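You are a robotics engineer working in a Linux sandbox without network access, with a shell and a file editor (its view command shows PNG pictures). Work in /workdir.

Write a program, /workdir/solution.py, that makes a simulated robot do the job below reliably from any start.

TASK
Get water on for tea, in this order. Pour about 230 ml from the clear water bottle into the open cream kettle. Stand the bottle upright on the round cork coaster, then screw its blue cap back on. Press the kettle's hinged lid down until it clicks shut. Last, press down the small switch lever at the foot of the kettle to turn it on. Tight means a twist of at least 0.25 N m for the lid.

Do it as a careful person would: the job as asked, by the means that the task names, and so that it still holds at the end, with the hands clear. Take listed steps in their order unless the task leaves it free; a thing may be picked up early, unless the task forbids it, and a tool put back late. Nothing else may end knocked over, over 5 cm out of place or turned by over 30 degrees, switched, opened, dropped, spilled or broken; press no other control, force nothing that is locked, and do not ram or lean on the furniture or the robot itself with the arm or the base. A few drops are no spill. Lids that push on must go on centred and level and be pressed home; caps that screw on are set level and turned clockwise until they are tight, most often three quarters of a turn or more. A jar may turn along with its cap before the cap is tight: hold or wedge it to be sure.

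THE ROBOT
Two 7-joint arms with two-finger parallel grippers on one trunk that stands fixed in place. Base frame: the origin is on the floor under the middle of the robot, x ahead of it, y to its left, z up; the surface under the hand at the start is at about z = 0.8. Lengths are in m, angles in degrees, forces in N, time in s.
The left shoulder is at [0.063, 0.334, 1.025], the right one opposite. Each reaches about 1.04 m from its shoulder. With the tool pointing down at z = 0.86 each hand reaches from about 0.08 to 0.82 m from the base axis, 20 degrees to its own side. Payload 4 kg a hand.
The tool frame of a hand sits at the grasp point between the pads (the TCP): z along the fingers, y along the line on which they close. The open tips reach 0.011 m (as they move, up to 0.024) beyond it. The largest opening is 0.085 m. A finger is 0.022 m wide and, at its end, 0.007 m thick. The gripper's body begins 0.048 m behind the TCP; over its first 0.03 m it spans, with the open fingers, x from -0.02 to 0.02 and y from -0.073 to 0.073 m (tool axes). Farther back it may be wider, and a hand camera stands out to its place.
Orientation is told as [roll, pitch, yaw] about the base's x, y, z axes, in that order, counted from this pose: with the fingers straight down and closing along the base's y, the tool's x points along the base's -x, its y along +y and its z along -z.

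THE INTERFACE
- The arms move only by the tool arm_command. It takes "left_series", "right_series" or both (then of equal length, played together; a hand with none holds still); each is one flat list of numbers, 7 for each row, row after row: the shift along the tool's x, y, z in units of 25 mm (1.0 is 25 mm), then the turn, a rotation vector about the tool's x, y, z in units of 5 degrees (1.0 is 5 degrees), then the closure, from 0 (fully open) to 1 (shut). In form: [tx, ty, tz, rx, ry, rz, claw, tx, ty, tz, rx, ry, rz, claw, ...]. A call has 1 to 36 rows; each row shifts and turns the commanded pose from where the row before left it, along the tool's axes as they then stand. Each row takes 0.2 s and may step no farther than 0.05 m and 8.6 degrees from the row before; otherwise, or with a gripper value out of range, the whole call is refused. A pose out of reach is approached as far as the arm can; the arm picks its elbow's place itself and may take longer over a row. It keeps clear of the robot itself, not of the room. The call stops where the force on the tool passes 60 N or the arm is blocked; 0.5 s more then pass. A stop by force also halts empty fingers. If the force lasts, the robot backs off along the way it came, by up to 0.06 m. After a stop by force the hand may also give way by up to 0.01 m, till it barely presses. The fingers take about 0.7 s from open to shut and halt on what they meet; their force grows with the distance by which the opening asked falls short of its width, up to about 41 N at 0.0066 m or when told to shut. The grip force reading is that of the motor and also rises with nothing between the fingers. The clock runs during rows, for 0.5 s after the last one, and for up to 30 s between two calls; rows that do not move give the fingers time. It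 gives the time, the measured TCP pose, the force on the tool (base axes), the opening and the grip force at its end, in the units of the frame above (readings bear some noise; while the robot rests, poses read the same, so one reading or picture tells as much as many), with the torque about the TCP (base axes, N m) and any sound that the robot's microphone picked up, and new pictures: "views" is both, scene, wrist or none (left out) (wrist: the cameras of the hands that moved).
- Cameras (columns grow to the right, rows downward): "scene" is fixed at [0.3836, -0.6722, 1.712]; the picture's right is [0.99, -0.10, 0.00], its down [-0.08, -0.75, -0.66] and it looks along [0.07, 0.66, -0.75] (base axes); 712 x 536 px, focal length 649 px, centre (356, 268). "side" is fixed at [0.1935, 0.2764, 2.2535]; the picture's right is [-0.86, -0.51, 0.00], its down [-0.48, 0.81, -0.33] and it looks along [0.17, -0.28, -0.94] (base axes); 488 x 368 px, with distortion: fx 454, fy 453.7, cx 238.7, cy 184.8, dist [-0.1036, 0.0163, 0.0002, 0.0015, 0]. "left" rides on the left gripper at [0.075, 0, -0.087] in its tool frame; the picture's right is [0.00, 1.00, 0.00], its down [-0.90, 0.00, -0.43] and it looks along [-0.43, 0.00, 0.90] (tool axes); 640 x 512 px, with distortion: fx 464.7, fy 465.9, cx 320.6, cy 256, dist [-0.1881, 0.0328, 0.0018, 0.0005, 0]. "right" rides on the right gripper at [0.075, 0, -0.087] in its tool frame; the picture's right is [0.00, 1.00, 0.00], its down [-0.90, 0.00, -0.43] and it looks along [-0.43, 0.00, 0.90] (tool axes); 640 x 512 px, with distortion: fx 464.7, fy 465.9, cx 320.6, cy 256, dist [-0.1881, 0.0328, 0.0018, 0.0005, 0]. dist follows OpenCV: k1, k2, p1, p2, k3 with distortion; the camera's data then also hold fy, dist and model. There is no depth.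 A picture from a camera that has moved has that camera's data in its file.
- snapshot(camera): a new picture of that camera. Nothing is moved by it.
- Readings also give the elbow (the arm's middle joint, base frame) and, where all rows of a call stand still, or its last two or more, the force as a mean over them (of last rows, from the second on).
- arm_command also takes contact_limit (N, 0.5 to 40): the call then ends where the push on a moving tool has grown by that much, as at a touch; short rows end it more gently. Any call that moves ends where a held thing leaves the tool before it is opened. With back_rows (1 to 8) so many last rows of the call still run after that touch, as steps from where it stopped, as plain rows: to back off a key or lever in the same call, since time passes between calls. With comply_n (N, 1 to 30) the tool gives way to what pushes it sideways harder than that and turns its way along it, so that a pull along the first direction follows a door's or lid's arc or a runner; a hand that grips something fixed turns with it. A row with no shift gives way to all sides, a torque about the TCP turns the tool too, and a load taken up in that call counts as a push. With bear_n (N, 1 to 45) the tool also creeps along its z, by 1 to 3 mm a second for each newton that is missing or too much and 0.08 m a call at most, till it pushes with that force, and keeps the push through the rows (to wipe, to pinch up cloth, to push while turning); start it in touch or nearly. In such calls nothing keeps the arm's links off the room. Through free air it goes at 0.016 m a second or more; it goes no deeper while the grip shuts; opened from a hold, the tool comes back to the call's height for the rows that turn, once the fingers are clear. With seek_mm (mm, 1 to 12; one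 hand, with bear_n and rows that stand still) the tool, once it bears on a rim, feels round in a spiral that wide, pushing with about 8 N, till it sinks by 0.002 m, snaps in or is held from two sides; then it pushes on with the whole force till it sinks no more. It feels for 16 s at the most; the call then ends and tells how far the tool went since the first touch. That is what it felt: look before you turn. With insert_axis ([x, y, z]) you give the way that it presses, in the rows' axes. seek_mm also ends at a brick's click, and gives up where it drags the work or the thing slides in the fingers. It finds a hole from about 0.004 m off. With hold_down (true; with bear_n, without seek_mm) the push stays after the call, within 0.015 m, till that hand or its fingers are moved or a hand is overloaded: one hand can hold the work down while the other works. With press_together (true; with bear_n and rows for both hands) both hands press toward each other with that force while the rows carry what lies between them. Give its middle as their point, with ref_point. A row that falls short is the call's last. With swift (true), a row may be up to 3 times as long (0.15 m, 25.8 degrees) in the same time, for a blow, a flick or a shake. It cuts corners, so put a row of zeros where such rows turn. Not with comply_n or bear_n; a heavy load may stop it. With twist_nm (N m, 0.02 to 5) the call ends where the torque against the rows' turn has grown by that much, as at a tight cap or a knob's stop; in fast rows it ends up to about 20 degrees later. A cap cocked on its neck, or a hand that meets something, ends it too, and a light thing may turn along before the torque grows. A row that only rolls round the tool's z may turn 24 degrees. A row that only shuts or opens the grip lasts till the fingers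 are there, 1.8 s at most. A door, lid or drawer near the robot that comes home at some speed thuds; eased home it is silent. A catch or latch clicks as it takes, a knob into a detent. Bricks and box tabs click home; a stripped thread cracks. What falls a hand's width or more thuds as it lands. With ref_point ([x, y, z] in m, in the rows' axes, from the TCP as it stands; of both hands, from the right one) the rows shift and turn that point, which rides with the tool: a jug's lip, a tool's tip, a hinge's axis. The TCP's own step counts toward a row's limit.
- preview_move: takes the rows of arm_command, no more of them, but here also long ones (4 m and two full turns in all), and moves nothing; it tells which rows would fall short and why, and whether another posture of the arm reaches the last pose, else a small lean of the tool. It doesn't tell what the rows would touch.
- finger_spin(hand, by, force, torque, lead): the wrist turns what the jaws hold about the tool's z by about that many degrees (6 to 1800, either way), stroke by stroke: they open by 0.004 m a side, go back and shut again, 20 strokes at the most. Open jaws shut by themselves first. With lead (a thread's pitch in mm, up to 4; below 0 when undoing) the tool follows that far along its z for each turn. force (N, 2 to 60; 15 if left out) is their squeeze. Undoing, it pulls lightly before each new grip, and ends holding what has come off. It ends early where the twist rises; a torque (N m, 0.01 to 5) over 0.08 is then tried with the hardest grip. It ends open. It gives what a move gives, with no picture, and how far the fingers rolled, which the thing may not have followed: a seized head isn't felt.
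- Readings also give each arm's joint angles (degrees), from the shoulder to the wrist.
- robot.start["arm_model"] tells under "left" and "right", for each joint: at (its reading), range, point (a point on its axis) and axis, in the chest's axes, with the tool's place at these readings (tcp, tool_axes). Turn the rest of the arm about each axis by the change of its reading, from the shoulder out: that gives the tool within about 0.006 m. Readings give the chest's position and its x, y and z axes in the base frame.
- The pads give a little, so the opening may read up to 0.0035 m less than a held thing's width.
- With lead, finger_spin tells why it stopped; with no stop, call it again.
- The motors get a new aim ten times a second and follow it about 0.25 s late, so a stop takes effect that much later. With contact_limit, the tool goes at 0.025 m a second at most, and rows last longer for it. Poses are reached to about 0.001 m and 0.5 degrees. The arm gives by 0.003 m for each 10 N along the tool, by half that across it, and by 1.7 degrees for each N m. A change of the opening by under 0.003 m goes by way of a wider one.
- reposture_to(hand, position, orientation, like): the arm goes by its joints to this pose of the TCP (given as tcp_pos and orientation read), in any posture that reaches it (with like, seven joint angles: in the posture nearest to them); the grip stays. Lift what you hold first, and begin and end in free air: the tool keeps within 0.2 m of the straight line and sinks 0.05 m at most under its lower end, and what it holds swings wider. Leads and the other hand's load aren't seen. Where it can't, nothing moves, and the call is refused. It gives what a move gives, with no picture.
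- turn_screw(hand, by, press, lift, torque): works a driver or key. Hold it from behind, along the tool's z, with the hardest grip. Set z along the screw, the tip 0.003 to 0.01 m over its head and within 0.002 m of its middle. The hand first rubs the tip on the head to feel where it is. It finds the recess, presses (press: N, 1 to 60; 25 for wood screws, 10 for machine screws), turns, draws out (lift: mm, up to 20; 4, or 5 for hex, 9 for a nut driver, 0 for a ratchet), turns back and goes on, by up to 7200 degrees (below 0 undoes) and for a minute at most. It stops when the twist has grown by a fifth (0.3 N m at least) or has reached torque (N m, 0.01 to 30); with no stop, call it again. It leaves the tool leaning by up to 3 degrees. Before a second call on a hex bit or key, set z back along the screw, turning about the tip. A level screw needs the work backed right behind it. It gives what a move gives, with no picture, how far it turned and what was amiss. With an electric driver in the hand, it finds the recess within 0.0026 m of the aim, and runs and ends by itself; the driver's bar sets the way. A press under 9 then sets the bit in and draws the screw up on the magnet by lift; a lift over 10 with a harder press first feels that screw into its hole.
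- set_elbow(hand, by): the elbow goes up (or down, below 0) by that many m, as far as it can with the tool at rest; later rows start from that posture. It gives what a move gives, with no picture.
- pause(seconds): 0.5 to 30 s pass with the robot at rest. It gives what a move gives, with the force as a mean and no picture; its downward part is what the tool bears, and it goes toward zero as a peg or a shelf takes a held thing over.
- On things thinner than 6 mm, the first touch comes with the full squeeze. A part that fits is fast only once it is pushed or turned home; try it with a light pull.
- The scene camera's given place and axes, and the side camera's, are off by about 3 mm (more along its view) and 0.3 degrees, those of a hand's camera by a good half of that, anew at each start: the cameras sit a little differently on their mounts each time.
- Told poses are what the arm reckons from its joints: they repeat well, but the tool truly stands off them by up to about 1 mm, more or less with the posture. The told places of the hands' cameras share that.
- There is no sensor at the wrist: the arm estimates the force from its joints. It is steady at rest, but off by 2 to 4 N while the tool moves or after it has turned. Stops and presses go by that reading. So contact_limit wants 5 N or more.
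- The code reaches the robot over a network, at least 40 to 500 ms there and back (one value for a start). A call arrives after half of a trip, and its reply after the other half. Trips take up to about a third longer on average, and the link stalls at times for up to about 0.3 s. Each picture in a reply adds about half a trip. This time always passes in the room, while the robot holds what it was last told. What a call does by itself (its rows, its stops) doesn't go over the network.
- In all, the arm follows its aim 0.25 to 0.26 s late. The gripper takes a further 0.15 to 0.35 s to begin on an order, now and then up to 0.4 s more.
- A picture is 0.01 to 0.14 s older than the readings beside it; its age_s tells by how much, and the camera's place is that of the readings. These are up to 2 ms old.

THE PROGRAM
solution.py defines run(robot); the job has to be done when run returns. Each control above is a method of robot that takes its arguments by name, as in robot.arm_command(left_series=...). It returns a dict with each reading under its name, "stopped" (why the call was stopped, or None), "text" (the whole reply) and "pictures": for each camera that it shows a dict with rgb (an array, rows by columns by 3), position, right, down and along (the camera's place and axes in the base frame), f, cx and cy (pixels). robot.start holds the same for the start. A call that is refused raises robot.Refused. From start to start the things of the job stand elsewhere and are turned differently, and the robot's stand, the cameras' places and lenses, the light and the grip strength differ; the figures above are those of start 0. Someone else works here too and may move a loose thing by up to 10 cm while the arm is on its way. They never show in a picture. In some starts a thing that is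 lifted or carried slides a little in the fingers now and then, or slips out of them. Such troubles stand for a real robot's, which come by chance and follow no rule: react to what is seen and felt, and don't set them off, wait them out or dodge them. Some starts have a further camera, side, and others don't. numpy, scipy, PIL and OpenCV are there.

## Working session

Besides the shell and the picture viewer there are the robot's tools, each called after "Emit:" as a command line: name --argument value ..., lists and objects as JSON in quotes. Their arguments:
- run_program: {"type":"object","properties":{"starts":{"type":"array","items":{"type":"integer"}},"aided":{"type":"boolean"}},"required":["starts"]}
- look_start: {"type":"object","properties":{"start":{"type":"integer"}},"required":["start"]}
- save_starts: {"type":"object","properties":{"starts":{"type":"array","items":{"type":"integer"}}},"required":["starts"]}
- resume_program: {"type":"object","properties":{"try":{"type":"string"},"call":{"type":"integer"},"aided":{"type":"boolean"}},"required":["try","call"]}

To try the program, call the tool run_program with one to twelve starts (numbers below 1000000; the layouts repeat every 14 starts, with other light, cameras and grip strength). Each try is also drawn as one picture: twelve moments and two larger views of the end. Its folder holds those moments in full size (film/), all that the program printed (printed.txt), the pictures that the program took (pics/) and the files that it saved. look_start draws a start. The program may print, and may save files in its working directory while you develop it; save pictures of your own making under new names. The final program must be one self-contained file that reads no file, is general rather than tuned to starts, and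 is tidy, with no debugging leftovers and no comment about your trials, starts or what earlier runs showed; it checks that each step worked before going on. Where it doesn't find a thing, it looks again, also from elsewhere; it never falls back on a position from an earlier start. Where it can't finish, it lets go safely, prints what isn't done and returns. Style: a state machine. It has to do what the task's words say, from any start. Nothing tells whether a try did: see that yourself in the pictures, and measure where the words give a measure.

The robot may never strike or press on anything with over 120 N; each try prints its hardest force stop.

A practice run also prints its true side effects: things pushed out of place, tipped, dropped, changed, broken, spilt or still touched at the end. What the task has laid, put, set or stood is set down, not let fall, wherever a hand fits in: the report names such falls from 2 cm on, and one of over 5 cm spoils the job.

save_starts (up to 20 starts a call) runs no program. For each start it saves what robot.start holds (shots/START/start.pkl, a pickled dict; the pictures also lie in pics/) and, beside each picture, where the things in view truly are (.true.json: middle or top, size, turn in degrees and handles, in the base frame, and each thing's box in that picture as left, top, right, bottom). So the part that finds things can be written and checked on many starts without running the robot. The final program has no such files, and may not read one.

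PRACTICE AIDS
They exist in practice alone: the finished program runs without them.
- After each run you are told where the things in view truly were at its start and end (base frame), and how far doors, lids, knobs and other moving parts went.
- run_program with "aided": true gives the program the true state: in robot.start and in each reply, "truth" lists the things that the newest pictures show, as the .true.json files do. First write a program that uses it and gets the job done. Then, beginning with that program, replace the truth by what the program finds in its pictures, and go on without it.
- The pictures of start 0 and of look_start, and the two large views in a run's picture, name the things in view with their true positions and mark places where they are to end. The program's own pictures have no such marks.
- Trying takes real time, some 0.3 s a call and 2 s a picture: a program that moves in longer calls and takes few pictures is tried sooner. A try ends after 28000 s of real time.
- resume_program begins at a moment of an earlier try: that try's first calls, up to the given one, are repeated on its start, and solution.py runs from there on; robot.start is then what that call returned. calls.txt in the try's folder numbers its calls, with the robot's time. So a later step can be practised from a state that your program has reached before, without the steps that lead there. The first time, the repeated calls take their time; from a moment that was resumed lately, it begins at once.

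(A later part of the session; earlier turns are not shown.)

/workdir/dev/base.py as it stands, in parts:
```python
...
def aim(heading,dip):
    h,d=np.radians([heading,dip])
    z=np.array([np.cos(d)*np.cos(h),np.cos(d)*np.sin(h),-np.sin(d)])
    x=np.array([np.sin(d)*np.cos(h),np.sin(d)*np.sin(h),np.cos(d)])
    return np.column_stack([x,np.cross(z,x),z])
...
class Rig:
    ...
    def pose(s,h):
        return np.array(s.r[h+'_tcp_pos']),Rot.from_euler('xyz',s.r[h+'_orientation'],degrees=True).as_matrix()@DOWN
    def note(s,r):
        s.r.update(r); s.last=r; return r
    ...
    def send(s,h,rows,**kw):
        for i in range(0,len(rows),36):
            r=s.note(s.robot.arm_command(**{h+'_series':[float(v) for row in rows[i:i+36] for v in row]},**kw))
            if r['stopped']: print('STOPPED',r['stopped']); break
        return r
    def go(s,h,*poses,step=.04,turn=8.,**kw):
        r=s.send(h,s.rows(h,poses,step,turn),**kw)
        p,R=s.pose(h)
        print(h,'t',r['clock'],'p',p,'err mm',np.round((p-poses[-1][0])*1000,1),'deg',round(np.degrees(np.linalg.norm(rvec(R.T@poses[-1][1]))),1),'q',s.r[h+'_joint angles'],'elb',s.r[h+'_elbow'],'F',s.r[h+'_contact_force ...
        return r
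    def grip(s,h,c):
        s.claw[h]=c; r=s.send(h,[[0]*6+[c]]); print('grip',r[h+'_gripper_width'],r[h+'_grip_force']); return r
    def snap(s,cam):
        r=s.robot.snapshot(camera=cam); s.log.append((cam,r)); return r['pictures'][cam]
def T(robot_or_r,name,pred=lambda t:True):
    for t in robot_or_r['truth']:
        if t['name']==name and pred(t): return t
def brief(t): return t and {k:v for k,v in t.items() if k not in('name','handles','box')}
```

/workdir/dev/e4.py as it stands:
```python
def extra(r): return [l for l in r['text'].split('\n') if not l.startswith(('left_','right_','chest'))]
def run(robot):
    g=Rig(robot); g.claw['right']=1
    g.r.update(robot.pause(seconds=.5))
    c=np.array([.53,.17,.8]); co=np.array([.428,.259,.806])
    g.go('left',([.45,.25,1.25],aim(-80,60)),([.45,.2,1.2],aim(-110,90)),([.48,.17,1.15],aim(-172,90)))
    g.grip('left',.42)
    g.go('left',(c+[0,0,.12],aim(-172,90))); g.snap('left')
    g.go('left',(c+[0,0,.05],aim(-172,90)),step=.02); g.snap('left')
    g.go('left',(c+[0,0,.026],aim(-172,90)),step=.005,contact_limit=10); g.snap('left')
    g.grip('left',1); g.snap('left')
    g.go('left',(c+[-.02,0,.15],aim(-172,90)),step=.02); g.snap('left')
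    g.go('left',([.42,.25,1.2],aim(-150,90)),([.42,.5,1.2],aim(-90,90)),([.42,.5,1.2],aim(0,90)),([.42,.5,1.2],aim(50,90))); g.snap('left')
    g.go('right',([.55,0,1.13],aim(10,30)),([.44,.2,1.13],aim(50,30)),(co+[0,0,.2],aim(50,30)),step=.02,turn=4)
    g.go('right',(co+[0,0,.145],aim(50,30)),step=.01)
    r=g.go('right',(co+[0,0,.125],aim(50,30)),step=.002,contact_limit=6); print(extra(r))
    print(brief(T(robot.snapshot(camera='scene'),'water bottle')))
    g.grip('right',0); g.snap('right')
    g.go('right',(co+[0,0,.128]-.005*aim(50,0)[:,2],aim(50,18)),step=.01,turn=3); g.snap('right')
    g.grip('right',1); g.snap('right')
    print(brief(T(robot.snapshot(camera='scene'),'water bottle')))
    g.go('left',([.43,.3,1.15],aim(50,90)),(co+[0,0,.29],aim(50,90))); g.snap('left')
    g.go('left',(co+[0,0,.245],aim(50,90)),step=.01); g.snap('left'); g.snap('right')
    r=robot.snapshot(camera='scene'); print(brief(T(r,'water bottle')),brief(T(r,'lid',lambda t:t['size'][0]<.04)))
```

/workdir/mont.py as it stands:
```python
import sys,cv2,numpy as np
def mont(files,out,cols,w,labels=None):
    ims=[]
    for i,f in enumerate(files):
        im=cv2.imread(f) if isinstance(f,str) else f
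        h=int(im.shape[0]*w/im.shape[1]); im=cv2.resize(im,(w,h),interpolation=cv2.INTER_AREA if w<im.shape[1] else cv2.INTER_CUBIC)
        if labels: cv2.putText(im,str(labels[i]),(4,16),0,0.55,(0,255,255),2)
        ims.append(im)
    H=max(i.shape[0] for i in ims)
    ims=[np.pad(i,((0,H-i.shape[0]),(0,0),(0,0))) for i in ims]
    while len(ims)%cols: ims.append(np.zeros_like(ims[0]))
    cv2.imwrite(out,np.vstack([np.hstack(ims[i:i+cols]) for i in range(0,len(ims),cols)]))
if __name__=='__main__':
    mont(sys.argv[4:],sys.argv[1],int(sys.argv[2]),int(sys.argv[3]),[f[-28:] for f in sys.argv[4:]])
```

```bash
cd /workdir; head -14 runs/005_start0/printed.txt | cut -c1-330; cat runs/005_start0/calls.txt | sed -n '69,74p;86,102p' | tr '\n' ';'
```

```text
left t 117.6 p [0.4503 0.2027 1.2015] err mm [-29.7  32.7  51.5] deg 62.8 q [29.2, 14.2, 17.9, 61.8, -5.6, 104.2, 96.0] elb [0.154, 0.2841, 1.4321] F [1.9, -1.2, -5.1]
grip 0.0491 0.1
left t 120.2 p [0.4504 0.2027 1.2015] err mm [-79.6  32.7 281.5] deg 62.8 q [29.2, 14.2, 17.9, 61.8, -5.6, 104.2, 96.0] elb [0.155, 0.284, 1.4321] F [1.9, -1.5, -4.7]
left t 121.6 p [0.4506 0.2028 1.2002] err mm [-79.4  32.8 350.2] deg 62.8 q [29.2, 14.2, 17.9, 62.1, -5.6, 104.0, 96.0] elb [0.154, 0.2841, 1.4319] F [1.7, -1.2, -5.1]
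left t 125.1 p [0.4506 0.2028 1.2003] err mm [-79.4  32.8 374.3] deg 62.8 q [29.2, 14.2, 17.9, 62.1, -5.6, 104.0, 96.0] elb [0.154, 0.2841, 1.4319] F [-0.1, 0.2, 0.2]
grip 0.0 30.1
left t 128.7 p [0.4508 0.2027 1.2004] err mm [-59.2  32.7 250.4] deg 62.8 q [29.2, 14.2, 17.9, 62.0, -5.6, 104.0, 96.0] elb [0.1539, 0.2842, 1.4318] F [0.4, 0.0, -0.2]
left t 136.6 p [0.4209 0.5004 1.1995] err mm [ 0.9  0.4 -0.5] deg 0.5 q [14.0, 17.5, 61.0, 64.8, -16.0, 106.2, -8.3] elb [0.19, 0.3061, 1.424] F [1.7, -4.1, -4.2]
right t 144.3 p [0.4256 0.2584 1.0057] err mm [-2.4 -0.6 -0.3] deg 0.5 q [87.9, 33.6, 36.6, 107.3, 16.9, -16.2, -35.9] elb [0.0749, -0.0942, 1.3729] F [2.8, 1.7, -1.2]
right t 146.3 p [0.4287 0.2581 0.9516] err mm [ 0.7 -0.9  0.6] deg 0.1 q [87.8, 40.6, 37.3, 109.5, 12.6, -23.7, -35.4] elb [0.0769, -0.054, 1.3421] F [3.6, 3.7, -1.7]
STOPPED stopped in row 9 (right hand): the force on the tool changed by as much as was asked; the commanded pose now lies on the row's line, as far along as the tool got
right t 148.9 p [0.4287 0.2592 0.9427] err mm [ 0.7  0.2 11.7] deg 0.1 q [87.6, 41.8, 37.1, 109.6, 11.8, -24.9, -35.2] elb [0.0779, -0.0471, 1.336] F [-2.4, -0.3, -1.1]
['clock: 148.9', "right joints allow a turn about the tool's z of: [340.0, -40.0]", "stopped in row 9 (right hand): the force on the tool changed by as much as was asked; the commanded pose now lies on the row's line, as far along as the tool got"]
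{'centre': [0.429, 0.26, 0.913], 'size': [0.064, 0.064, 0.213], 'yaw': 118.0, 'tilt': 0, 'foot_top_z': [0.806, 1.019]}
69 113.0 s pause;70 117.6 s arm_command;71 119.2 s arm_command;72 120.2 s arm_command;73 120.5 s snapshot;74 121.6 s arm_command;86 144.3 s arm_command;87 146.3 s arm_command;88 148.9 s arm_command;89 149.2 s snapshot;90 150.8 s arm_command;91 151.1 s snapshot;92 153.1 s arm_command;93 153.4 s snapshot;94 155.6 s arm_command;95 155.9 s snapshot;96 156.4 s snapshot;97 158.9 s arm_command;98 159.2 s snapshot;99 161.2 s arm_command;100 161.5 s snapshot;101 161.9 s snapshot;102 162.4 s snapshot;
```

```bash
cd /workdir; python3 - <<'E'
s=open('dev/base.py').read()
s=s.replace("if r['stopped']: print('STOPPED',r['stopped']); break","x=extra(r)\n            if x: print('   >>',x)\n            if r['stopped']: break")
s+='''
def extra(r): return [l for l in r['text'].split('\\n') if not l.startswith(('left_','right_','chest','clock')) and 'joints allow' not in l]
'''
open('dev/base.py','w').write(s)
s=open('dev/e4.py').read().split('\n',1)[1]
s=s.replace("    g.go('left',([.45,.25,1.25]","    g.go('left',([.45,.3,1.25],aim(-80,60)))\n    g.go('right',([.6,-.07,1.13],aim(30,30)),step=.02,turn=4)\n    g.go('left',([.45,.25,1.25]").replace("([.55,0,1.13],aim(10,30)),","").replace("; print(extra(r))","")
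open('dev/e4.py','w').write(s)
E
cat dev/base.py dev/e4.py > solution.py
```

```text
(no output)
```

Emit:
resume_program --try "004_start0" --call 68 --aided true

```text
start 0: the program ran to its end; ended at 171 s after 34 calls; force stops 0; side effects: water is still touched; water/cap is still touched; picture: runs/006_start0/film.png
truly, at the start (base frame, m): water bottle middle [0.716, -0.034, 0.906], turned 76.0 degrees; kettle middle [0.55, -0.284, 0.914], turned -90.0 degrees; coaster top [0.428, 0.259, 0.806], turned 88.0 degrees; kettle lid middle [0.55, -0.305, 1.072], turned to 82.0 degrees (shut 0.0, open 82.0); kettle switch middle [0.453, -0.308, 0.838], turned to 0.0 degrees (shut 0.0, open 14.0); lid middle [0.58, -0.04, 0.907], turned -90.0 degrees; mug middle [0.44, -0.04, 0.847], turned -120.0 degrees; tumbler middle [0.43, 0.1, 0.846], turned -90.0 degrees; teaspoon middle [0.385, -0.15, 0.807], turned -85.0 degrees; tea tin middle [0.58, -0.04, 0.856], turned -90.0 degrees; spray bottle middle [0.62, 0.23, 0.935], turned -90.0 degrees
truly, at the end (base frame, m): water bottle middle [0.429, 0.26, 0.912], turned 119.0 degrees; kettle middle [0.55, -0.284, 0.914], turned -90.0 degrees; coaster top [0.428, 0.259, 0.806], turned 89.0 degrees; kettle lid middle [0.55, -0.305, 1.072], turned to 81.8 degrees (shut 0.0, open 82.0); kettle switch middle [0.453, -0.308, 0.838], turned to 0.0 degrees (shut 0.0, open 14.0); lid middle [0.428, 0.26, 1.032], turned 129.0 degrees; coaster middle [0.428, 0.259, 0.803], turned 89.0 degrees; tumbler middle [0.43, 0.1, 0.846], turned -90.0 degrees; spray bottle middle [0.62, 0.23, 0.935], turned -90.0 degrees; sponge middle [0.63, 0.335, 0.816]; mug middle [0.44, -0.04, 0.847], turned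 -120.0 degrees; top sideboard drawer middle [0.47, 0.15, 0.631], slid to 0.0 (shut 0.0, open 0.308); dish cloth middle [0.521, 0.539, 0.801], its own corners [[0.36, 0.692, 0.801], [0.368, 0.389, 0.802], [0.672, 0.392, 0.801], [0.664, 0.694, 0.803]], 100% lying open; lid middle [0.58, -0.04, 0.907], turned -90.0 degrees; tea tin middle [0.58, -0.04, 0.856], turned -90.0 degrees; teaspoon middle [0.385, -0.15, 0.807], turned -85.0 degrees
truly, parts that move: kettle lid turns from 0 (shut) to 82 (open) degrees: 82 at the start, 81.8 to 82 on the way, 81.8 at the end; kettle switch turns from 0 (shut) to 14 (open) degrees: 0 at the start, 0 to 0 on the way, 0 at the end; top sideboard drawer slides from 0 (shut) to 308 (open) mm: 0 at the start, 0 to 0 on the way, 0 at the end
.4 p [0.5305 0.1692 0.9196] err mm [ 0.5 -0.8 -0.4] deg 0.2 q [22.2, 31.8, 5.7, 87.3, -3.7, 61.0, 156.5] elb [0.268, 0.251, 1.3822] F [1.1, -1.5, -0.8]
left t 131.4 p [0.5294 0.1699 0.85  ] err mm [-0.6 -0.1 -0. ] deg 0.3 q [22.4, 37.1, 6.0, 92.7, -5.1, 50.4, 157.7] elb [0.2969, 0.2379, 1.3599] F [1.6, 0.2, 0.1]
left t 133.7 p [0.5303 0.1701 0.8263] err mm [0.3 0.1 0.3] deg 0.2 q [22.4, 39.3, 5.8, 93.8, -4.7, 47.2, 157.2] elb [0.309, 0.2329, 1.3502] F [0.5, -0.3, -1.5]
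grip 0.0313 41.2
left t 138.5 p [0.5099 0.1697 0.9507] err mm [-0.1 -0.3  0.7] deg 0.2 q [23.8, 27.5, 6.3, 88.5, -3.0, 64.2, 155.2] elb [0.2409, 0.2558, 1.3979] F [-0.8, 0.9, -1.0]
left t 146.5 p [0.4196 0.5008 1.1988] err mm [-0.4  0.8 -1.2] deg 0.0 q [13.9, 16.9, 60.0, 65.3, -15.1, 105.5, -9.2] elb [0.186, 0.308, 1.4262] F [1.2, -3.5, -9.8]
right t 152.4 p [0.4275 0.2591 1.008 ] err mm [-0.5  0.1  2. ] deg 0.5 q [87.3, 33.4, 35.7, 107.0, 14.7, -15.8, -33.8] elb [0.0781, -0.0961, 1.3741] F [4.0, 3.9, -0.9]
right t 154.4 p [0.4279 0.2594 0.9501] err mm [-0.1  0.4 -0.9] deg 0.1 q [87.8, 40.8, 37.2, 109.5, 12.5, -24.1, -35.4] elb [0.077, -0.0531, 1.341] F [2.9, 1.9, -2.2]
   >> ["stopped in row 7 (right hand): the force on the tool changed by as much as was asked; the commanded pose now lies on the row's line, as far along as the tool got"]
right t 156.7 p [0.4275 0.2593 0.9427] err mm [-0.5  0.3 11.7] deg 0.1 q [87.7, 41.7, 37.1, 109.8, 11.8, -25.1, -35.2] elb [0.0778, -0.0481, 1.3359] F [-0.4, 2.1, -1.8]
{'centre': [0.428, 0.26, 0.913], 'size': [0.064, 0.064, 0.213], 'yaw': 119.0, 'tilt': 0, 'foot_top_z': [0.806, 1.019]}
grip 0.0853 0.0
right t 160.6 p [0.4242 0.2548 0.9341] err mm [-0.6 -0.4  0.1] deg 0.5 q [92.1, 50.9, 41.9, 117.0, -0.8, -47.4, -32.7] elb [0.0551, -0.001, 1.2871] F [0.2, 1.7, -0.3]
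grip 0.0596 40.6
{'centre': [0.429, 0.26, 0.912], 'size': [0.064, 0.064, 0.213], 'yaw': 119.0, 'tilt': 0, 'foot_top_z': [0.806, 1.019]}
left t 166.8 p [0.4276 0.2589 1.0958] err mm [-0.4 -0.1 -0.2] deg 0.1 q [52.1, 10.2, 50.5, 89.3, -7.9, 84.2, -51.1] elb [0.1152, 0.2719, 1.4379] F [2.3, -4.5, -9.4]
left t 169.1 p [0.4273 0.2598 1.0512] err mm [-0.7  0.8  0.2] deg 0.1 q [51.0, 11.6, 49.6, 96.2, -9.1, 76.4, -49.6] elb [0.1219, 0.265, 1.4361] F [1.5, -3.8, -11.0]
{'centre': [0.429, 0.26, 0.912], 'size': [0.064, 0.064, 0.213], 'yaw': 119.0, 'tilt': 0, 'foot_top_z': [0.806, 1.019]} {'centre': [0.428, 0.26, 1.032], 'size': [0.032, 0.032, 0.013], 'yaw': 129.0, 'tilt': 0, 'foot_top_z': [1.025, 1.038]}
```

```bash
cd /workdir; P=runs/006_start0/pics; ls $P/*.png | xargs -n1 basename | tr '\n' ' '; L=($(ls $P/*_left.png)); R=($(ls $P/*_right.png)); S=($(ls $P/*_scene.png)); python3 mont.py v/a.png 3 600 ${L[-8]} ${L[-6]} ${L[-5]} ${L[-3]} ${L[-2]} ${L[-1]} ${R[-2]} ${R[-1]} ${S[-1]}; tail -1 runs/006_start0/calls.txt
```

```text
087_left.png 096_left.png 098_left.png 100_left.png 103_left.png 105_left.png 108_left.png 113_scene.png 115_right.png 117_right.png 119_right.png 120_scene.png 122_left.png 124_left.png 125_right.png 126_scene.png 102 170.3 s snapshot
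```

View /workdir/v/a.png

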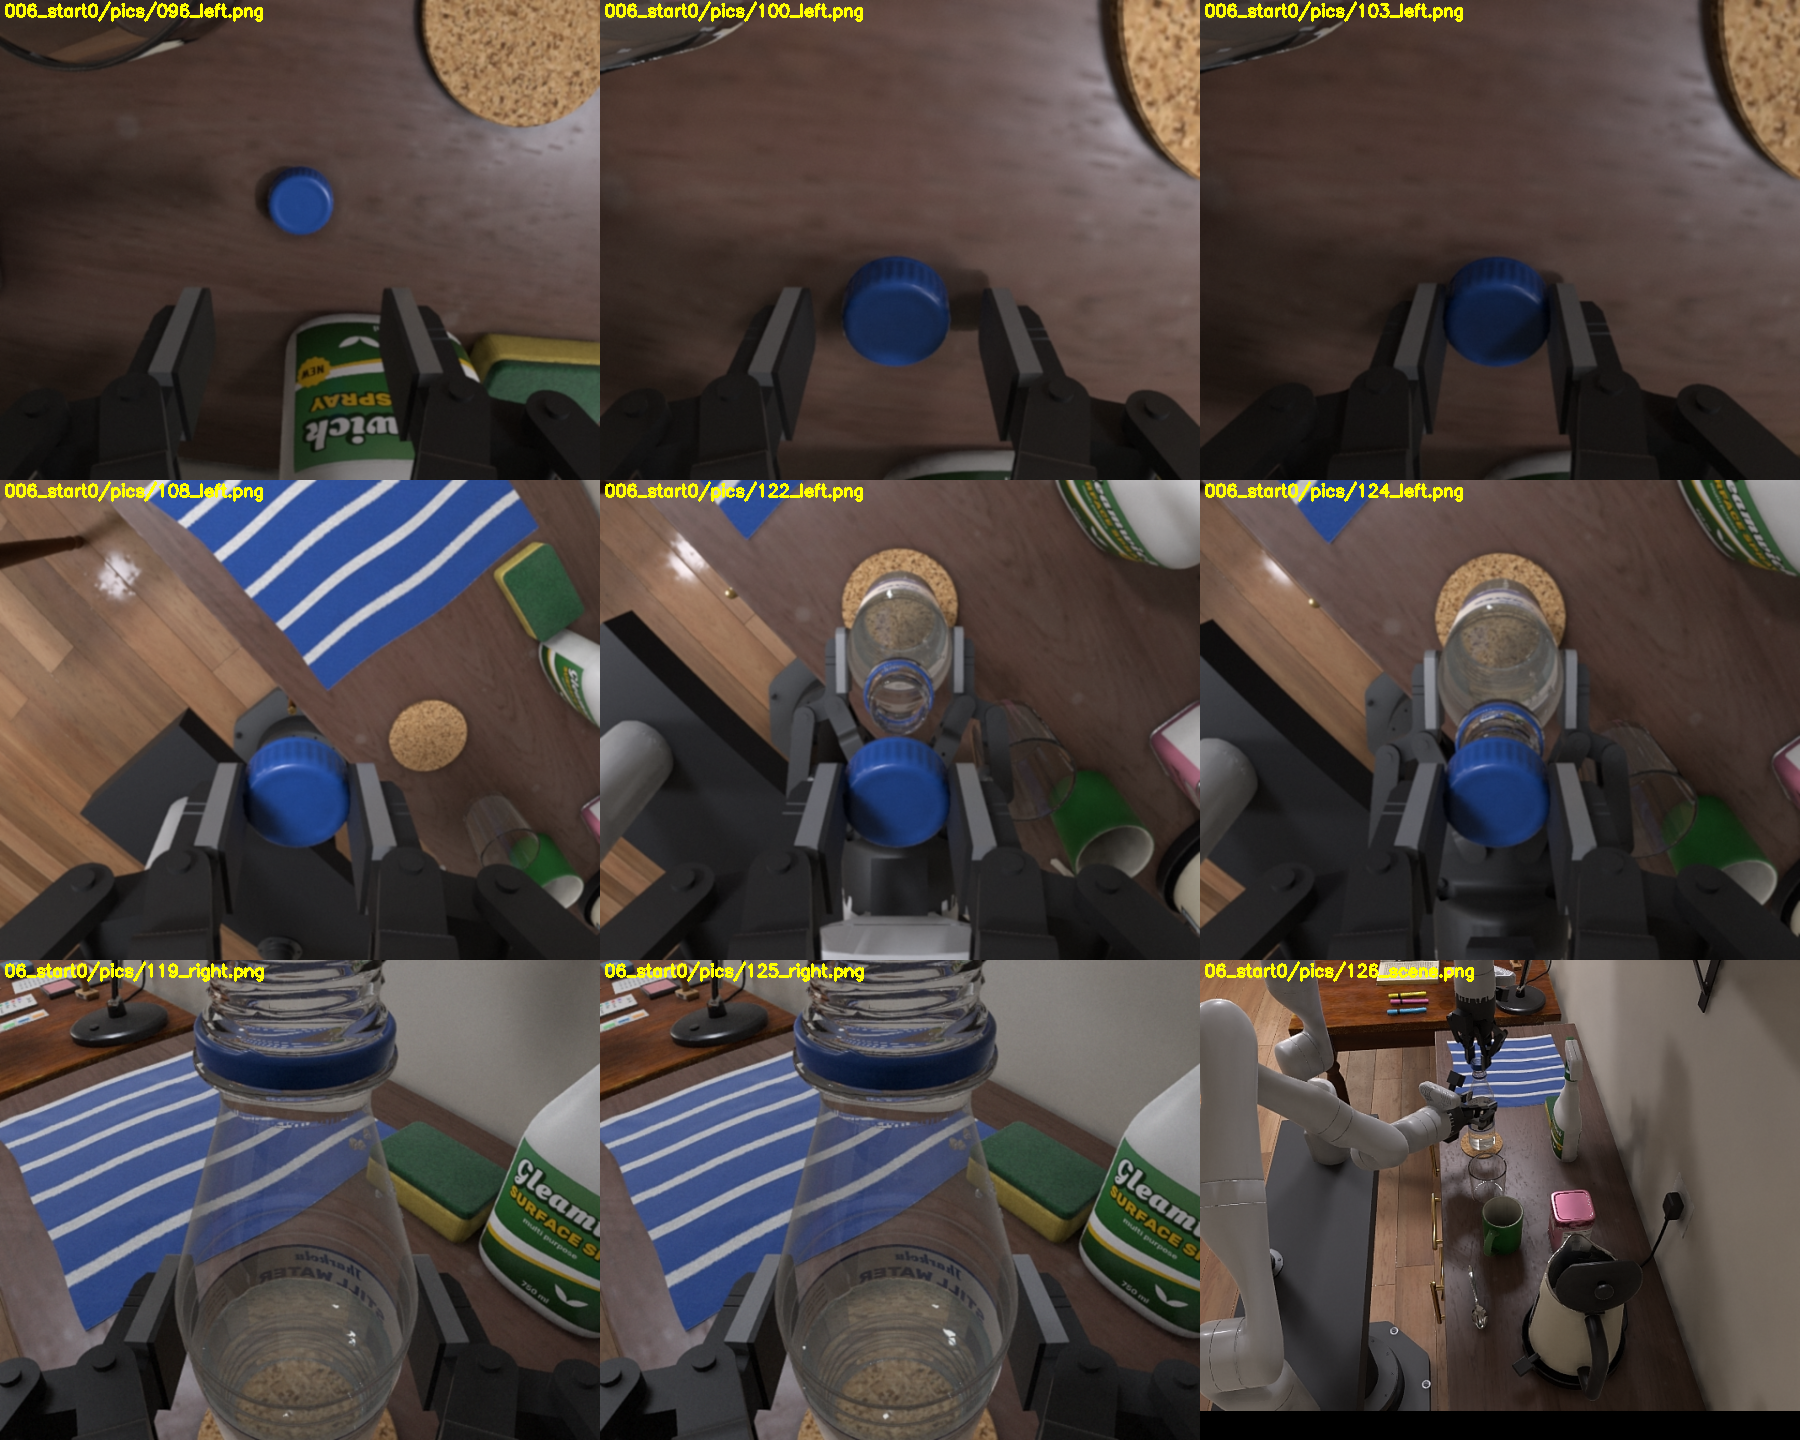

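```bash
cd /workdir; cat > dev/e5.py <<'E'
def run(robot):
    g=Rig(robot); g.claw['right']=1; g.claw['left']=1
    g.r.update(robot.pause(seconds=.5))
    def st():
        r=robot.snapshot(camera='scene'); print(brief(T(r,'water bottle')),brief(T(r,'lid',lambda t:t['size'][0]<.04)))
    co=np.array([.429,.260,.806])
    g.go('left',(co+[0,0,.245],aim(95,90)))
    g.go('left',(co+[0,0,.222],aim(95,90)),step=.002,contact_limit=5); st()
    r=g.send('left',[[0,0,0,0,0,0,1]]*4,bear_n=6); print(r['left_tcp_pos'],r['left_contact_force']); st(); g.snap('left')
    for i in range(3):
        r=g.note(robot.finger_spin(hand='left',by=360,force=20,torque=.35,lead=2.7)); print(extra(r),r['clock'],r['left_tcp_pos'],r['left_orientation'],r['left_gripper_width'],r['left_wrist_torque'],[k for k in r if not k.startswith(('left','right','chest'))]); st(); g.snap('left'); g.snap('right')
        if r['stopped']: break
E
cat dev/base.py dev/e5.py > solution.py
```

```text
(no output)
```

Emit:
resume_program --try "006_start0" --call 102 --aided true

```text
start 0: the program ran to its end; ended at 210 s after 11 calls; force stops 0; side effects: water is still touched; picture: runs/007_start0/film.png
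truly, at the start (base frame, m): water bottle middle [0.716, -0.034, 0.906], turned 76.0 degrees; kettle middle [0.55, -0.284, 0.914], turned -90.0 degrees; coaster top [0.428, 0.259, 0.806], turned 88.0 degrees; kettle lid middle [0.55, -0.305, 1.072], turned to 82.0 degrees (shut 0.0, open 82.0); kettle switch middle [0.453, -0.308, 0.838], turned to 0.0 degrees (shut 0.0, open 14.0); lid middle [0.58, -0.04, 0.907], turned -90.0 degrees; mug middle [0.44, -0.04, 0.847], turned -120.0 degrees; tumbler middle [0.43, 0.1, 0.846], turned -90.0 degrees; teaspoon middle [0.385, -0.15, 0.807], turned -85.0 degrees; tea tin middle [0.58, -0.04, 0.856], turned -90.0 degrees; spray bottle middle [0.62, 0.23, 0.935], turned -90.0 degrees
truly, at the end (base frame, m): water bottle middle [0.428, 0.259, 0.912], turned 124.0 degrees; kettle middle [0.55, -0.284, 0.914], turned -90.0 degrees; coaster top [0.428, 0.259, 0.806], turned 88.0 degrees; kettle lid middle [0.55, -0.305, 1.072], turned to 81.8 degrees (shut 0.0, open 82.0); kettle switch middle [0.453, -0.308, 0.838], turned to 0.0 degrees (shut 0.0, open 14.0); lid middle [0.428, 0.259, 1.016], turned -90.0 degrees; coaster middle [0.428, 0.259, 0.803], turned 88.0 degrees; tumbler middle [0.43, 0.1, 0.846], turned -90.0 degrees; spray bottle middle [0.62, 0.23, 0.935], turned -90.0 degrees; sponge middle [0.63, 0.335, 0.816]; mug middle [0.44, -0.04, 0.847], turned -120.0 degrees; top sideboard drawer middle [0.47, 0.15, 0.631], slid to 0.0 (shut 0.0, open 0.308); dish cloth middle [0.521, 0.539, 0.801], its own corners [[0.36, 0.692, 0.801], [0.368, 0.389, 0.802], [0.672, 0.392, 0.801], [0.664, 0.694, 0.803]], 100% lying open; lid middle [0.58, -0.04, 0.907], turned -90.0 degrees; tea tin middle [0.58, -0.04, 0.856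], turned -90.0 degrees; teaspoon middle [0.385, -0.15, 0.807], turned -85.0 degrees
truly, parts that move: kettle lid turns from 0 (shut) to 82 (open) degrees: 82 at the start, 81.8 to 82 on the way, 81.8 at the end; kettle switch turns from 0 (shut) to 14 (open) degrees: 0 at the start, 0 to 0 on the way, 0 at the end; top sideboard drawer slides from 0 (shut) to 308 (open) mm: 0 at the start, 0 to 0 on the way, 0 at the end
left t 173.7 p [0.4287 0.26   1.0507] err mm [-0.3  0.  -0.3] deg 0.1 q [56.4, 13.1, 57.5, 96.3, -11.3, 76.7, -92.1] elb [0.1229, 0.251, 1.4329] F [-0.5, -3.7, -6.1]
   >> ["stopped in row 9 (left hand): the force on the tool changed by as much as was asked; the commanded pose now lies on the row's line, as far along as the tool got"]
left t 176.4 p [0.4292 0.2597 1.039 ] err mm [ 0.2 -0.3 11. ] deg 0.2 q [55.9, 13.7, 57.1, 98.0, -12.0, 74.7, -91.6] elb [0.1259, 0.2481, 1.4322] F [-0.5, -0.5, -0.8]
{'centre': [0.429, 0.26, 0.912], 'size': [0.064, 0.064, 0.213], 'yaw': 121.0, 'tilt': 0, 'foot_top_z': [0.806, 1.019]} {'centre': [0.429, 0.26, 1.019], 'size': [0.032, 0.032, 0.013], 'yaw': 177.0, 'tilt': 0, 'foot_top_z': [1.012, 1.025]}
[0.4291, 0.2598, 1.0388] [-1.2, -0.5, 5.2]
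{'centre': [0.429, 0.26, 0.912], 'size': [0.064, 0.064, 0.213], 'yaw': 121.0, 'tilt': 0, 'foot_top_z': [0.806, 1.019]} {'centre': [0.429, 0.26, 1.019], 'size': [0.032, 0.032, 0.013], 'yaw': 177.0, 'tilt': 0, 'foot_top_z': [1.012, 1.025]}
['fingers rolled: 261.0', 'strokes: 4', 'stopped: the twist at the wrist rose to the torque asked for'] 208.4 [0.4299, 0.2594, 1.0366] [0.4, -0.1, -170.0] 0.0473 [-0.23, 0.16, -0.03] ['stopped', 'text', 'clock', 'fingers rolled', 'strokes', 'truth', 'pictures']
{'centre': [0.428, 0.259, 0.912], 'size': [0.064, 0.064, 0.213], 'yaw': 124.0, 'tilt': 0, 'foot_top_z': [0.806, 1.019]} {'centre': [0.428, 0.259, 1.016], 'size': [0.032, 0.032, 0.013], 'yaw': -90.0, 'tilt': 0, 'foot_top_z': [1.009, 1.022]}
```

```bash
cd /workdir; tail -1 runs/007_start0/calls.txt; cat > dev/e6.py <<'E'
def run(robot):
    g=Rig(robot); g.claw['right']=1; g.claw['left']=.45
    g.r.update(robot.pause(seconds=.5))
    def st():
        r=robot.snapshot(camera='scene'); print(T(r,'water bottle')['yaw'],T(r,'lid',lambda t:t['size'][0]<.04)['yaw'],T(r,'lid',lambda t:t['size'][0]<.04)['centre'])
    p,R=g.pose('left'); g.go('left',(p,aim(70,90)))
    g.grip('left',1); st(); print(g.r['left_wrist_torque'],g.r['right_wrist_torque'])
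    for i in range(6):
        r=g.send('left',[[0,0,0,0,0,.2,1]]*2+[[0,0,0,0,0,0,1]]*3,twist_nm=.8); print(r['left_orientation'],r['left_wrist_torque'],r['right_wrist_torque']); st()
        if r['stopped']: break
    g.grip('left',.4); print(g.r['left_wrist_torque']); st()
    p,R=g.pose('left'); g.go('left',(p+[0,0,.1],R),([.42,.5,1.2],aim(0,90)))
    g.grip('right',0); p,R=g.pose('right')
    g.go('right',(p-.07*aim(50,0)[:,2]+[0,0,.02],R),(p-.1*aim(50,0)[:,2]+[0,0,.2],aim(50,45)))
    g.claw['right']=1
    hinge=np.array([.55,-.314,1.015])
    def L(a,dip,off=0.012):
        a=np.radians(a); R=aim(90,dip)
        return hinge+.107*np.array([0,np.cos(a),np.sin(a)])+off*np.array([0,-np.sin(a),np.cos(a)])-.024*R[:,2],R
    g.go('right',([.45,-.2,1.22],aim(60,70)),([.55,-.37,1.2],aim(90,60)),L(82,55,.04)); g.snap('right')
    for a in (82,60,40,20,8):
        g.go('right',L(a,90-35*a/82),step=.01,turn=3); print(T(robot.snapshot(camera='scene'),'kettle lid')['now'])
    g.snap('right')
    for o in (.016,.012,.008,.004,0):
        r=g.go('right',L(0,90,o),step=.002,contact_limit=25); print(T(robot.snapshot(camera='scene'),'kettle lid')['now'])
        if r['stopped']: break
    g.go('right',L(0,90,.12)); g.snap('right'); print(T(robot.snapshot(camera='scene'),'kettle lid')['now'])
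    R=aim(55,62); s=np.array([.449,-.307,.842])
    def S(h): return s+[0,0,h]-R@[-.011,0,.024],R
    g.go('right',([.41,-.35,1.13],R)); g.snap('right')
    g.go('right',S(.05)); g.snap('right')
    for h in (.004,0,-.003,-.006,-.009,-.012,-.015):
        r=g.go('right',S(h),step=.002,contact_limit=15); print(T(robot.snapshot(camera='scene'),'kettle switch')['now'])
        if r['stopped']: break
    g.go('right',S(.05)); g.snap('right'); print(T(robot.snapshot(camera='scene'),'kettle switch')['now'])
    g.go('right',([.41,-.35,1.13],R)); g.snap('right'); print(extra(robot.pause(seconds=10)))
E
cat dev/base.py dev/e6.py > solution.py
```

```text
113 209.7 s snapshot
```

Emit:
resume_program --try "007_start0" --call 113 --aided true

```text
start 0: the program ran to its end; ended at 307 s after 71 calls; force stops 0; side effects: none; picture: runs/008_start0/film.png
truly, at the start (base frame, m): water bottle middle [0.716, -0.034, 0.906], turned 76.0 degrees; kettle middle [0.55, -0.284, 0.914], turned -90.0 degrees; coaster top [0.428, 0.259, 0.806], turned 88.0 degrees; kettle lid middle [0.55, -0.305, 1.072], turned to 82.0 degrees (shut 0.0, open 82.0); kettle switch middle [0.453, -0.308, 0.838], turned to 0.0 degrees (shut 0.0, open 14.0); lid middle [0.58, -0.04, 0.907], turned -90.0 degrees; mug middle [0.44, -0.04, 0.847], turned -120.0 degrees; tumbler middle [0.43, 0.1, 0.846], turned -90.0 degrees; teaspoon middle [0.385, -0.15, 0.807], turned -85.0 degrees; tea tin middle [0.58, -0.04, 0.856], turned -90.0 degrees; spray bottle middle [0.62, 0.23, 0.935], turned -90.0 degrees
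truly, at the end (base frame, m): water bottle middle [0.428, 0.259, 0.912], turned 124.0 degrees; kettle middle [0.55, -0.284, 0.914], turned -90.0 degrees; coaster top [0.428, 0.258, 0.806], turned 88.0 degrees; kettle lid middle [0.551, -0.256, 1.015], turned to -0.0 degrees (shut 0.0, open 82.0); kettle switch middle [0.454, -0.307, 0.829], turned to 14.0 degrees (shut 0.0, open 14.0); lid middle [0.428, 0.259, 1.016], turned -90.0 degrees; kettle base middle [0.55, -0.252, 0.811], turned -90.0 degrees; teaspoon middle [0.385, -0.15, 0.807], turned -85.0 degrees; dish cloth middle [0.521, 0.539, 0.801], its own corners [[0.36, 0.692, 0.801], [0.368, 0.389, 0.802], [0.672, 0.392, 0.801], [0.664, 0.694, 0.803]], 100% lying open; lid middle [0.58, -0.04, 0.907], turned -90.0 degrees; kettle base plug middle [0.745, -0.11, 0.98], turned -90.0 degrees; mug middle [0.44, -0.04, 0.847], turned -120.0 degrees; hymnal middle [0.613, 0.338, 1.57], turned -90.0 degrees
truly, parts that move: kettle lid turns from 0 (shut) to 82 (open) degrees: 82 at the start, -0 to 82 on the way, -0 at the end; kettle switch turns from 0 (shut) to 14 (open) degrees: 0 at the start, 0 to 14 on the way, 14 at the end; top sideboard drawer slides from 0 (shut) to 308 (open) mm: 0 at the start, 0 to 0 on the way, 0 at the end
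82.7, 83.7] elb [0.2392, -0.247, 1.396] F [-1.0, 0.9, 1.3]
-0.0
right t 264.5 p [ 0.5498 -0.207   1.0434] err mm [-0.2  0.   0.4] deg 0.6 q [25.9, 28.0, 21.0, 71.2, -10.3, 82.7, 84.1] elb [0.242, -0.2479, 1.3949] F [-1.1, -0.5, -0.3]
-0.0
right t 266.4 p [ 0.5499 -0.2069  1.0431] err mm [-0.1  0.1  4.1] deg 0.4 q [26.5, 27.7, 21.1, 71.8, -9.6, 81.9, 83.9] elb [0.2399, -0.2471, 1.396] F [-1.0, -0.2, 8.0]
-0.0
right t 268.2 p [ 0.5502 -0.2064  1.1547] err mm [ 0.2  0.6 -4.3] deg 0.4 q [24.7, 28.4, 22.5, 50.2, -10.7, 102.9, 83.1] elb [0.2459, -0.2509, 1.394] F [1.4, 0.8, -0.8]
-0.0
right t 271.3 p [ 0.4094 -0.3499  1.1307] err mm [-0.6  0.1  0.7] deg 0.7 q [7.2, -3.1, 32.8, 100.0, -26.1, 78.8, 84.4] elb [0.042, -0.339, 1.445] F [0.1, 1.5, -0.4]
right t 273.9 p [ 0.4475 -0.3077  0.9184] err mm [-0.6  0.6  0. ] deg 0.4 q [6.2, 16.9, 30.0, 124.1, -51.9, 48.0, 115.9] elb [0.1849, -0.323, 1.4261] F [0.6, 3.1, 0.6]
right t 280.1 p [ 0.4481 -0.3071  0.8721] err mm [-0.   1.2 -0.3] deg 0.2 q [2.6, 23.1, 26.3, 127.8, -62.1, 43.1, 127.5] elb [0.2279, -0.328, 1.4112] F [1.3, -1.3, 0.3]
0.0
right t 281.9 p [ 0.4482 -0.3083  0.8686] err mm [ 0.1 -0.   0.2] deg 0.3 q [2.1, 23.7, 26.0, 127.9, -62.9, 43.0, 128.7] elb [0.2309, -0.3301, 1.4089] F [0.6, 0.8, -1.5]
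0.0
right t 283.6 p [ 0.4478 -0.3083  0.8661] err mm [-0.3 -0.   0.7] deg 0.5 q [2.3, 23.8, 25.8, 128.0, -63.0, 42.4, 129.2] elb [0.233, -0.3291, 1.4089] F [0.0, 0.5, 1.2]
2.4
   >> ['heard: click']
right t 285.3 p [ 0.4474 -0.3086  0.8619] err mm [-0.7 -0.3 -0.5] deg 0.2 q [1.4, 24.6, 25.3, 128.4, -64.6, 42.4, 130.7] elb [0.2382, -0.332, 1.406] F [-1.8, 0.4, 1.0]
14.0
right t 287.1 p [ 0.4487 -0.3077  0.8587] err mm [ 0.6  0.6 -0.7] deg 0.2 q [1.3, 25.2, 25.0, 128.4, -65.4, 42.1, 131.4] elb [0.242, -0.332, 1.404] F [2.3, -1.2, -1.1]
14.0
right t 288.7 p [ 0.4477 -0.3087  0.8573] err mm [-0.4 -0.4  0.9] deg 0.3 q [1.3, 25.2, 25.0, 128.5, -65.2, 41.8, 131.8] elb [0.242, -0.332, 1.404] F [-2.8, 1.0, 1.0]
14.0
right t 290.4 p [ 0.4483 -0.3085  0.8568] err mm [ 0.2 -0.2  3.4] deg 0.3 q [0.8, 25.4, 24.7, 128.8, -66.4, 41.7, 132.7] elb [0.243, -0.3329, 1.404] F [-2.4, -2.7, 8.0]
14.0
right t 292.1 p [ 0.4476 -0.3079  0.9145] err mm [-0.5  0.4 -3.9] deg 0.3 q [4.7, 17.0, 28.1, 124.8, -52.6, 46.5, 116.3] elb [0.1861, -0.3259, 1.4261] F [1.4, -1.1, 0.5]
14.0
right t 295.2 p [ 0.411  -0.3501  1.1306] err mm [ 1.  -0.1  0.6] deg 0.6 q [5.1, -2.4, 31.6, 99.7, -26.9, 79.4, 86.4] elb [0.046, -0.3381, 1.4449] F [0.6, -0.7, -1.5]
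[]
```

```bash
cd /workdir; cut -c1-175 runs/008_start0/printed.txt | sed 's/elb \[[^]]*\]//'; sed -i "s/,'elb',s.r\[h+'_elbow'\]//" dev/base.py
```

```text
left t 213.5 p [0.4296 0.259  1.037 ] err mm [ 0.1 -0.5  0.3] deg 0.1 q [38.3, 11.0, 33.7, 97.6, -6.4, 73.3, -73.2]  F [1.7, 0.1, -2.8]
grip 0.0313 40.7
124.0 -90.0 [0.429, 0.259, 1.016]
[-0.19, 0.16, -0.1] [0.14, 0.24, -0.14]
[-0.2, -0.1, -111.2] [0.05, -0.15, 0.53] [-0.01, 0.31, -0.66]
123.0 -91.0 [0.429, 0.259, 1.016]
[-0.2, -0.1, -112.9] [0.19, 0.1, 0.7] [0.08, 0.22, -0.8]
123.0 -92.0 [0.429, 0.259, 1.016]
[-0.2, -0.2, -114.9] [-0.02, 0.29, 0.56] [0.12, 0.32, -0.83]
123.0 -92.0 [0.429, 0.259, 1.016]
[-0.2, -0.2, -116.6] [-0.11, 0.09, 0.79] [-0.02, 0.36, -0.97]
123.0 -92.0 [0.429, 0.259, 1.016]
[-0.2, -0.2, -118.5] [0.1, -0.26, 0.9] [0.13, 0.19, -1.18]
123.0 -92.0 [0.428, 0.259, 1.016]
[-0.2, -0.2, -120.5] [-0.13, -0.22, 1.11] [0.01, 0.28, -1.18]
122.0 -92.0 [0.429, 0.258, 1.016]
grip 0.0512 0.0
[-0.11, -0.19, -0.08]
124.0 -90.0 [0.428, 0.259, 1.016]
left t 236.3 p [0.42   0.5002 1.1999] err mm [ 0.   0.2 -0.1] deg 0.3 q [-26.6, 12.6, -1.6, 63.8, 0.3, 103.4, 25.4]  F [1.1, 0.0, -1.9]
grip 0.0853 0.2
right t 240.8 p [0.3604 0.178  1.1349] err mm [ 0.3 -0.5  0.8] deg 0.3 q [95.5, 11.0, 37.9, 96.4, 1.5, 30.7, -11.9]  F [-0.3, 1.2, -0.9]
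right t 245.8 p [ 0.5505 -0.3523  1.1441] err mm [ 0.5  0.2 -2.1] deg 0.3 q [-13.4, 31.0, 18.0, 57.9, -41.4, 107.9, 112.8]  F [-1.2, 0.2, -1.3]
right t 247.7 p [ 0.5495 -0.3245  1.1422] err mm [-0.5  0.3 -0.1] deg 0.2 q [-10.4, 29.2, 17.4, 61.0, -40.9, 105.0, 110.9]  F [-1.3, 0.0, -0.4]
81.8
   >> ['heard: click']
right t 250.0 p [ 0.5502 -0.2818  1.1358] err mm [ 0.2 -0.5  0.5] deg 0.1 q [0.0, 26.1, 17.9, 62.5, -32.5, 99.1, 103.2]  F [-0.7, 1.1, -0.5]
-0.0
right t 252.3 p [ 0.5508 -0.2468  1.1153] err mm [ 0.8 -0.  -0.6] deg 0.1 q [9.5, 25.0, 18.1, 64.9, -24.5, 93.2, 96.2]  F [-1.9, -1.0, -2.0]
-0.0
right t 254.3 p [ 0.5494 -0.2213  1.0868] err mm [-0.6 -0.2  0.2] deg 0.2 q [19.3, 25.5, 20.6, 67.8, -17.1, 88.1, 89.9]  F [-2.6, -0.9, -0.5]
-0.0
right t 256.3 p [ 0.5498 -0.2106  1.0656] err mm [-0.2  0.5 -0.1] deg 0.1 q [23.7, 26.8, 21.0, 69.2, -12.8, 85.4, 86.3]  F [-2.0, -1.5, -2.2]
-0.0
right t 259.2 p [ 0.5505 -0.2066  1.0548] err mm [ 0.5  0.4 -0.2] deg 0.3 q [26.2, 28.1, 21.4, 69.1, -9.9, 84.9, 83.7]  F [-0.5, 0.6, -1.3]
-0.0
right t 260.9 p [ 0.55   -0.2074  1.0514] err mm [ 0.  -0.4  0.4] deg 0.2 q [26.4, 27.6, 21.4, 70.4, -9.7, 83.5, 83.7]  F [0.0, 0.5, 0.0]
-0.0
right t 262.8 p [ 0.5495 -0.2071  1.0467] err mm [-0.5 -0.1 -0.3] deg 0.2 q [26.5, 27.7, 21.3, 71.2, -9.7, 82.7, 83.7]  F [-1.0, 0.9, 1.3]
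-0.0
right t 264.5 p [ 0.5498 -0.207   1.0434] err mm [-0.2  0.   0.4] deg 0.6 q [25.9, 28.0, 21.0, 71.2, -10.3, 82.7, 84.1]  F [-1.1, -0.5, -0.3]
-0.0
right t 266.4 p [ 0.5499 -0.2069  1.0431] err mm [-0.1  0.1  4.1] deg 0.4 q [26.5, 27.7, 21.1, 71.8, -9.6, 81.9, 83.9]  F [-1.0, -0.2, 8.0]
-0.0
right t 268.2 p [ 0.5502 -0.2064  1.1547] err mm [ 0.2  0.6 -4.3] deg 0.4 q [24.7, 28.4, 22.5, 50.2, -10.7, 102.9, 83.1]  F [1.4, 0.8, -0.8]
-0.0
right t 271.3 p [ 0.4094 -0.3499  1.1307] err mm [-0.6  0.1  0.7] deg 0.7 q [7.2, -3.1, 32.8, 100.0, -26.1, 78.8, 84.4]  F [0.1, 1.5, -0.4]
right t 273.9 p [ 0.4475 -0.3077  0.9184] err mm [-0.6  0.6  0. ] deg 0.4 q [6.2, 16.9, 30.0, 124.1, -51.9, 48.0, 115.9]  F [0.6, 3.1, 0.6]
right t 280.1 p [ 0.4481 -0.3071  0.8721] err mm [-0.   1.2 -0.3] deg 0.2 q [2.6, 23.1, 26.3, 127.8, -62.1, 43.1, 127.5]  F [1.3, -1.3, 0.3]
0.0
right t 281.9 p [ 0.4482 -0.3083  0.8686] err mm [ 0.1 -0.   0.2] deg 0.3 q [2.1, 23.7, 26.0, 127.9, -62.9, 43.0, 128.7]  F [0.6, 0.8, -1.5]
0.0
right t 283.6 p [ 0.4478 -0.3083  0.8661] err mm [-0.3 -0.   0.7] deg 0.5 q [2.3, 23.8, 25.8, 128.0, -63.0, 42.4, 129.2]  F [0.0, 0.5, 1.2]
2.4
   >> ['heard: click']
right t 285.3 p [ 0.4474 -0.3086  0.8619] err mm [-0.7 -0.3 -0.5] deg 0.2 q [1.4, 24.6, 25.3, 128.4, -64.6, 42.4, 130.7]  F [-1.8, 0.4, 1.0]
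14.0
right t 287.1 p [ 0.4487 -0.3077  0.8587] err mm [ 0.6  0.6 -0.7] deg 0.2 q [1.3, 25.2, 25.0, 128.4, -65.4, 42.1, 131.4]  F [2.3, -1.2, -1.1]
14.0
right t 288.7 p [ 0.4477 -0.3087  0.8573] err mm [-0.4 -0.4  0.9] deg 0.3 q [1.3, 25.2, 25.0, 128.5, -65.2, 41.8, 131.8]  F [-2.8, 1.0, 1.0]
14.0
right t 290.4 p [ 0.4483 -0.3085  0.8568] err mm [ 0.2 -0.2  3.4] deg 0.3 q [0.8, 25.4, 24.7, 128.8, -66.4, 41.7, 132.7]  F [-2.4, -2.7, 8.0]
14.0
right t 292.1 p [ 0.4476 -0.3079  0.9145] err mm [-0.5  0.4 -3.9] deg 0.3 q [4.7, 17.0, 28.1, 124.8, -52.6, 46.5, 116.3]  F [1.4, -1.1, 0.5]
14.0
right t 295.2 p [ 0.411  -0.3501  1.1306] err mm [ 1.  -0.1  0.6] deg 0.6 q [5.1, -2.4, 31.6, 99.7, -26.9, 79.4, 86.4]  F [0.6, -0.7, -1.5]
[]
```

```bash
cd /workdir; P=runs/008_start0/pics; R=($(ls $P/*_right.png)); python3 mont.py v/a.png 3 560 ${R[-7]} ${R[-5]} ${R[-4]} ${R[-3]} ${R[-2]} ${R[-1]}
```

```text
(no output)
```

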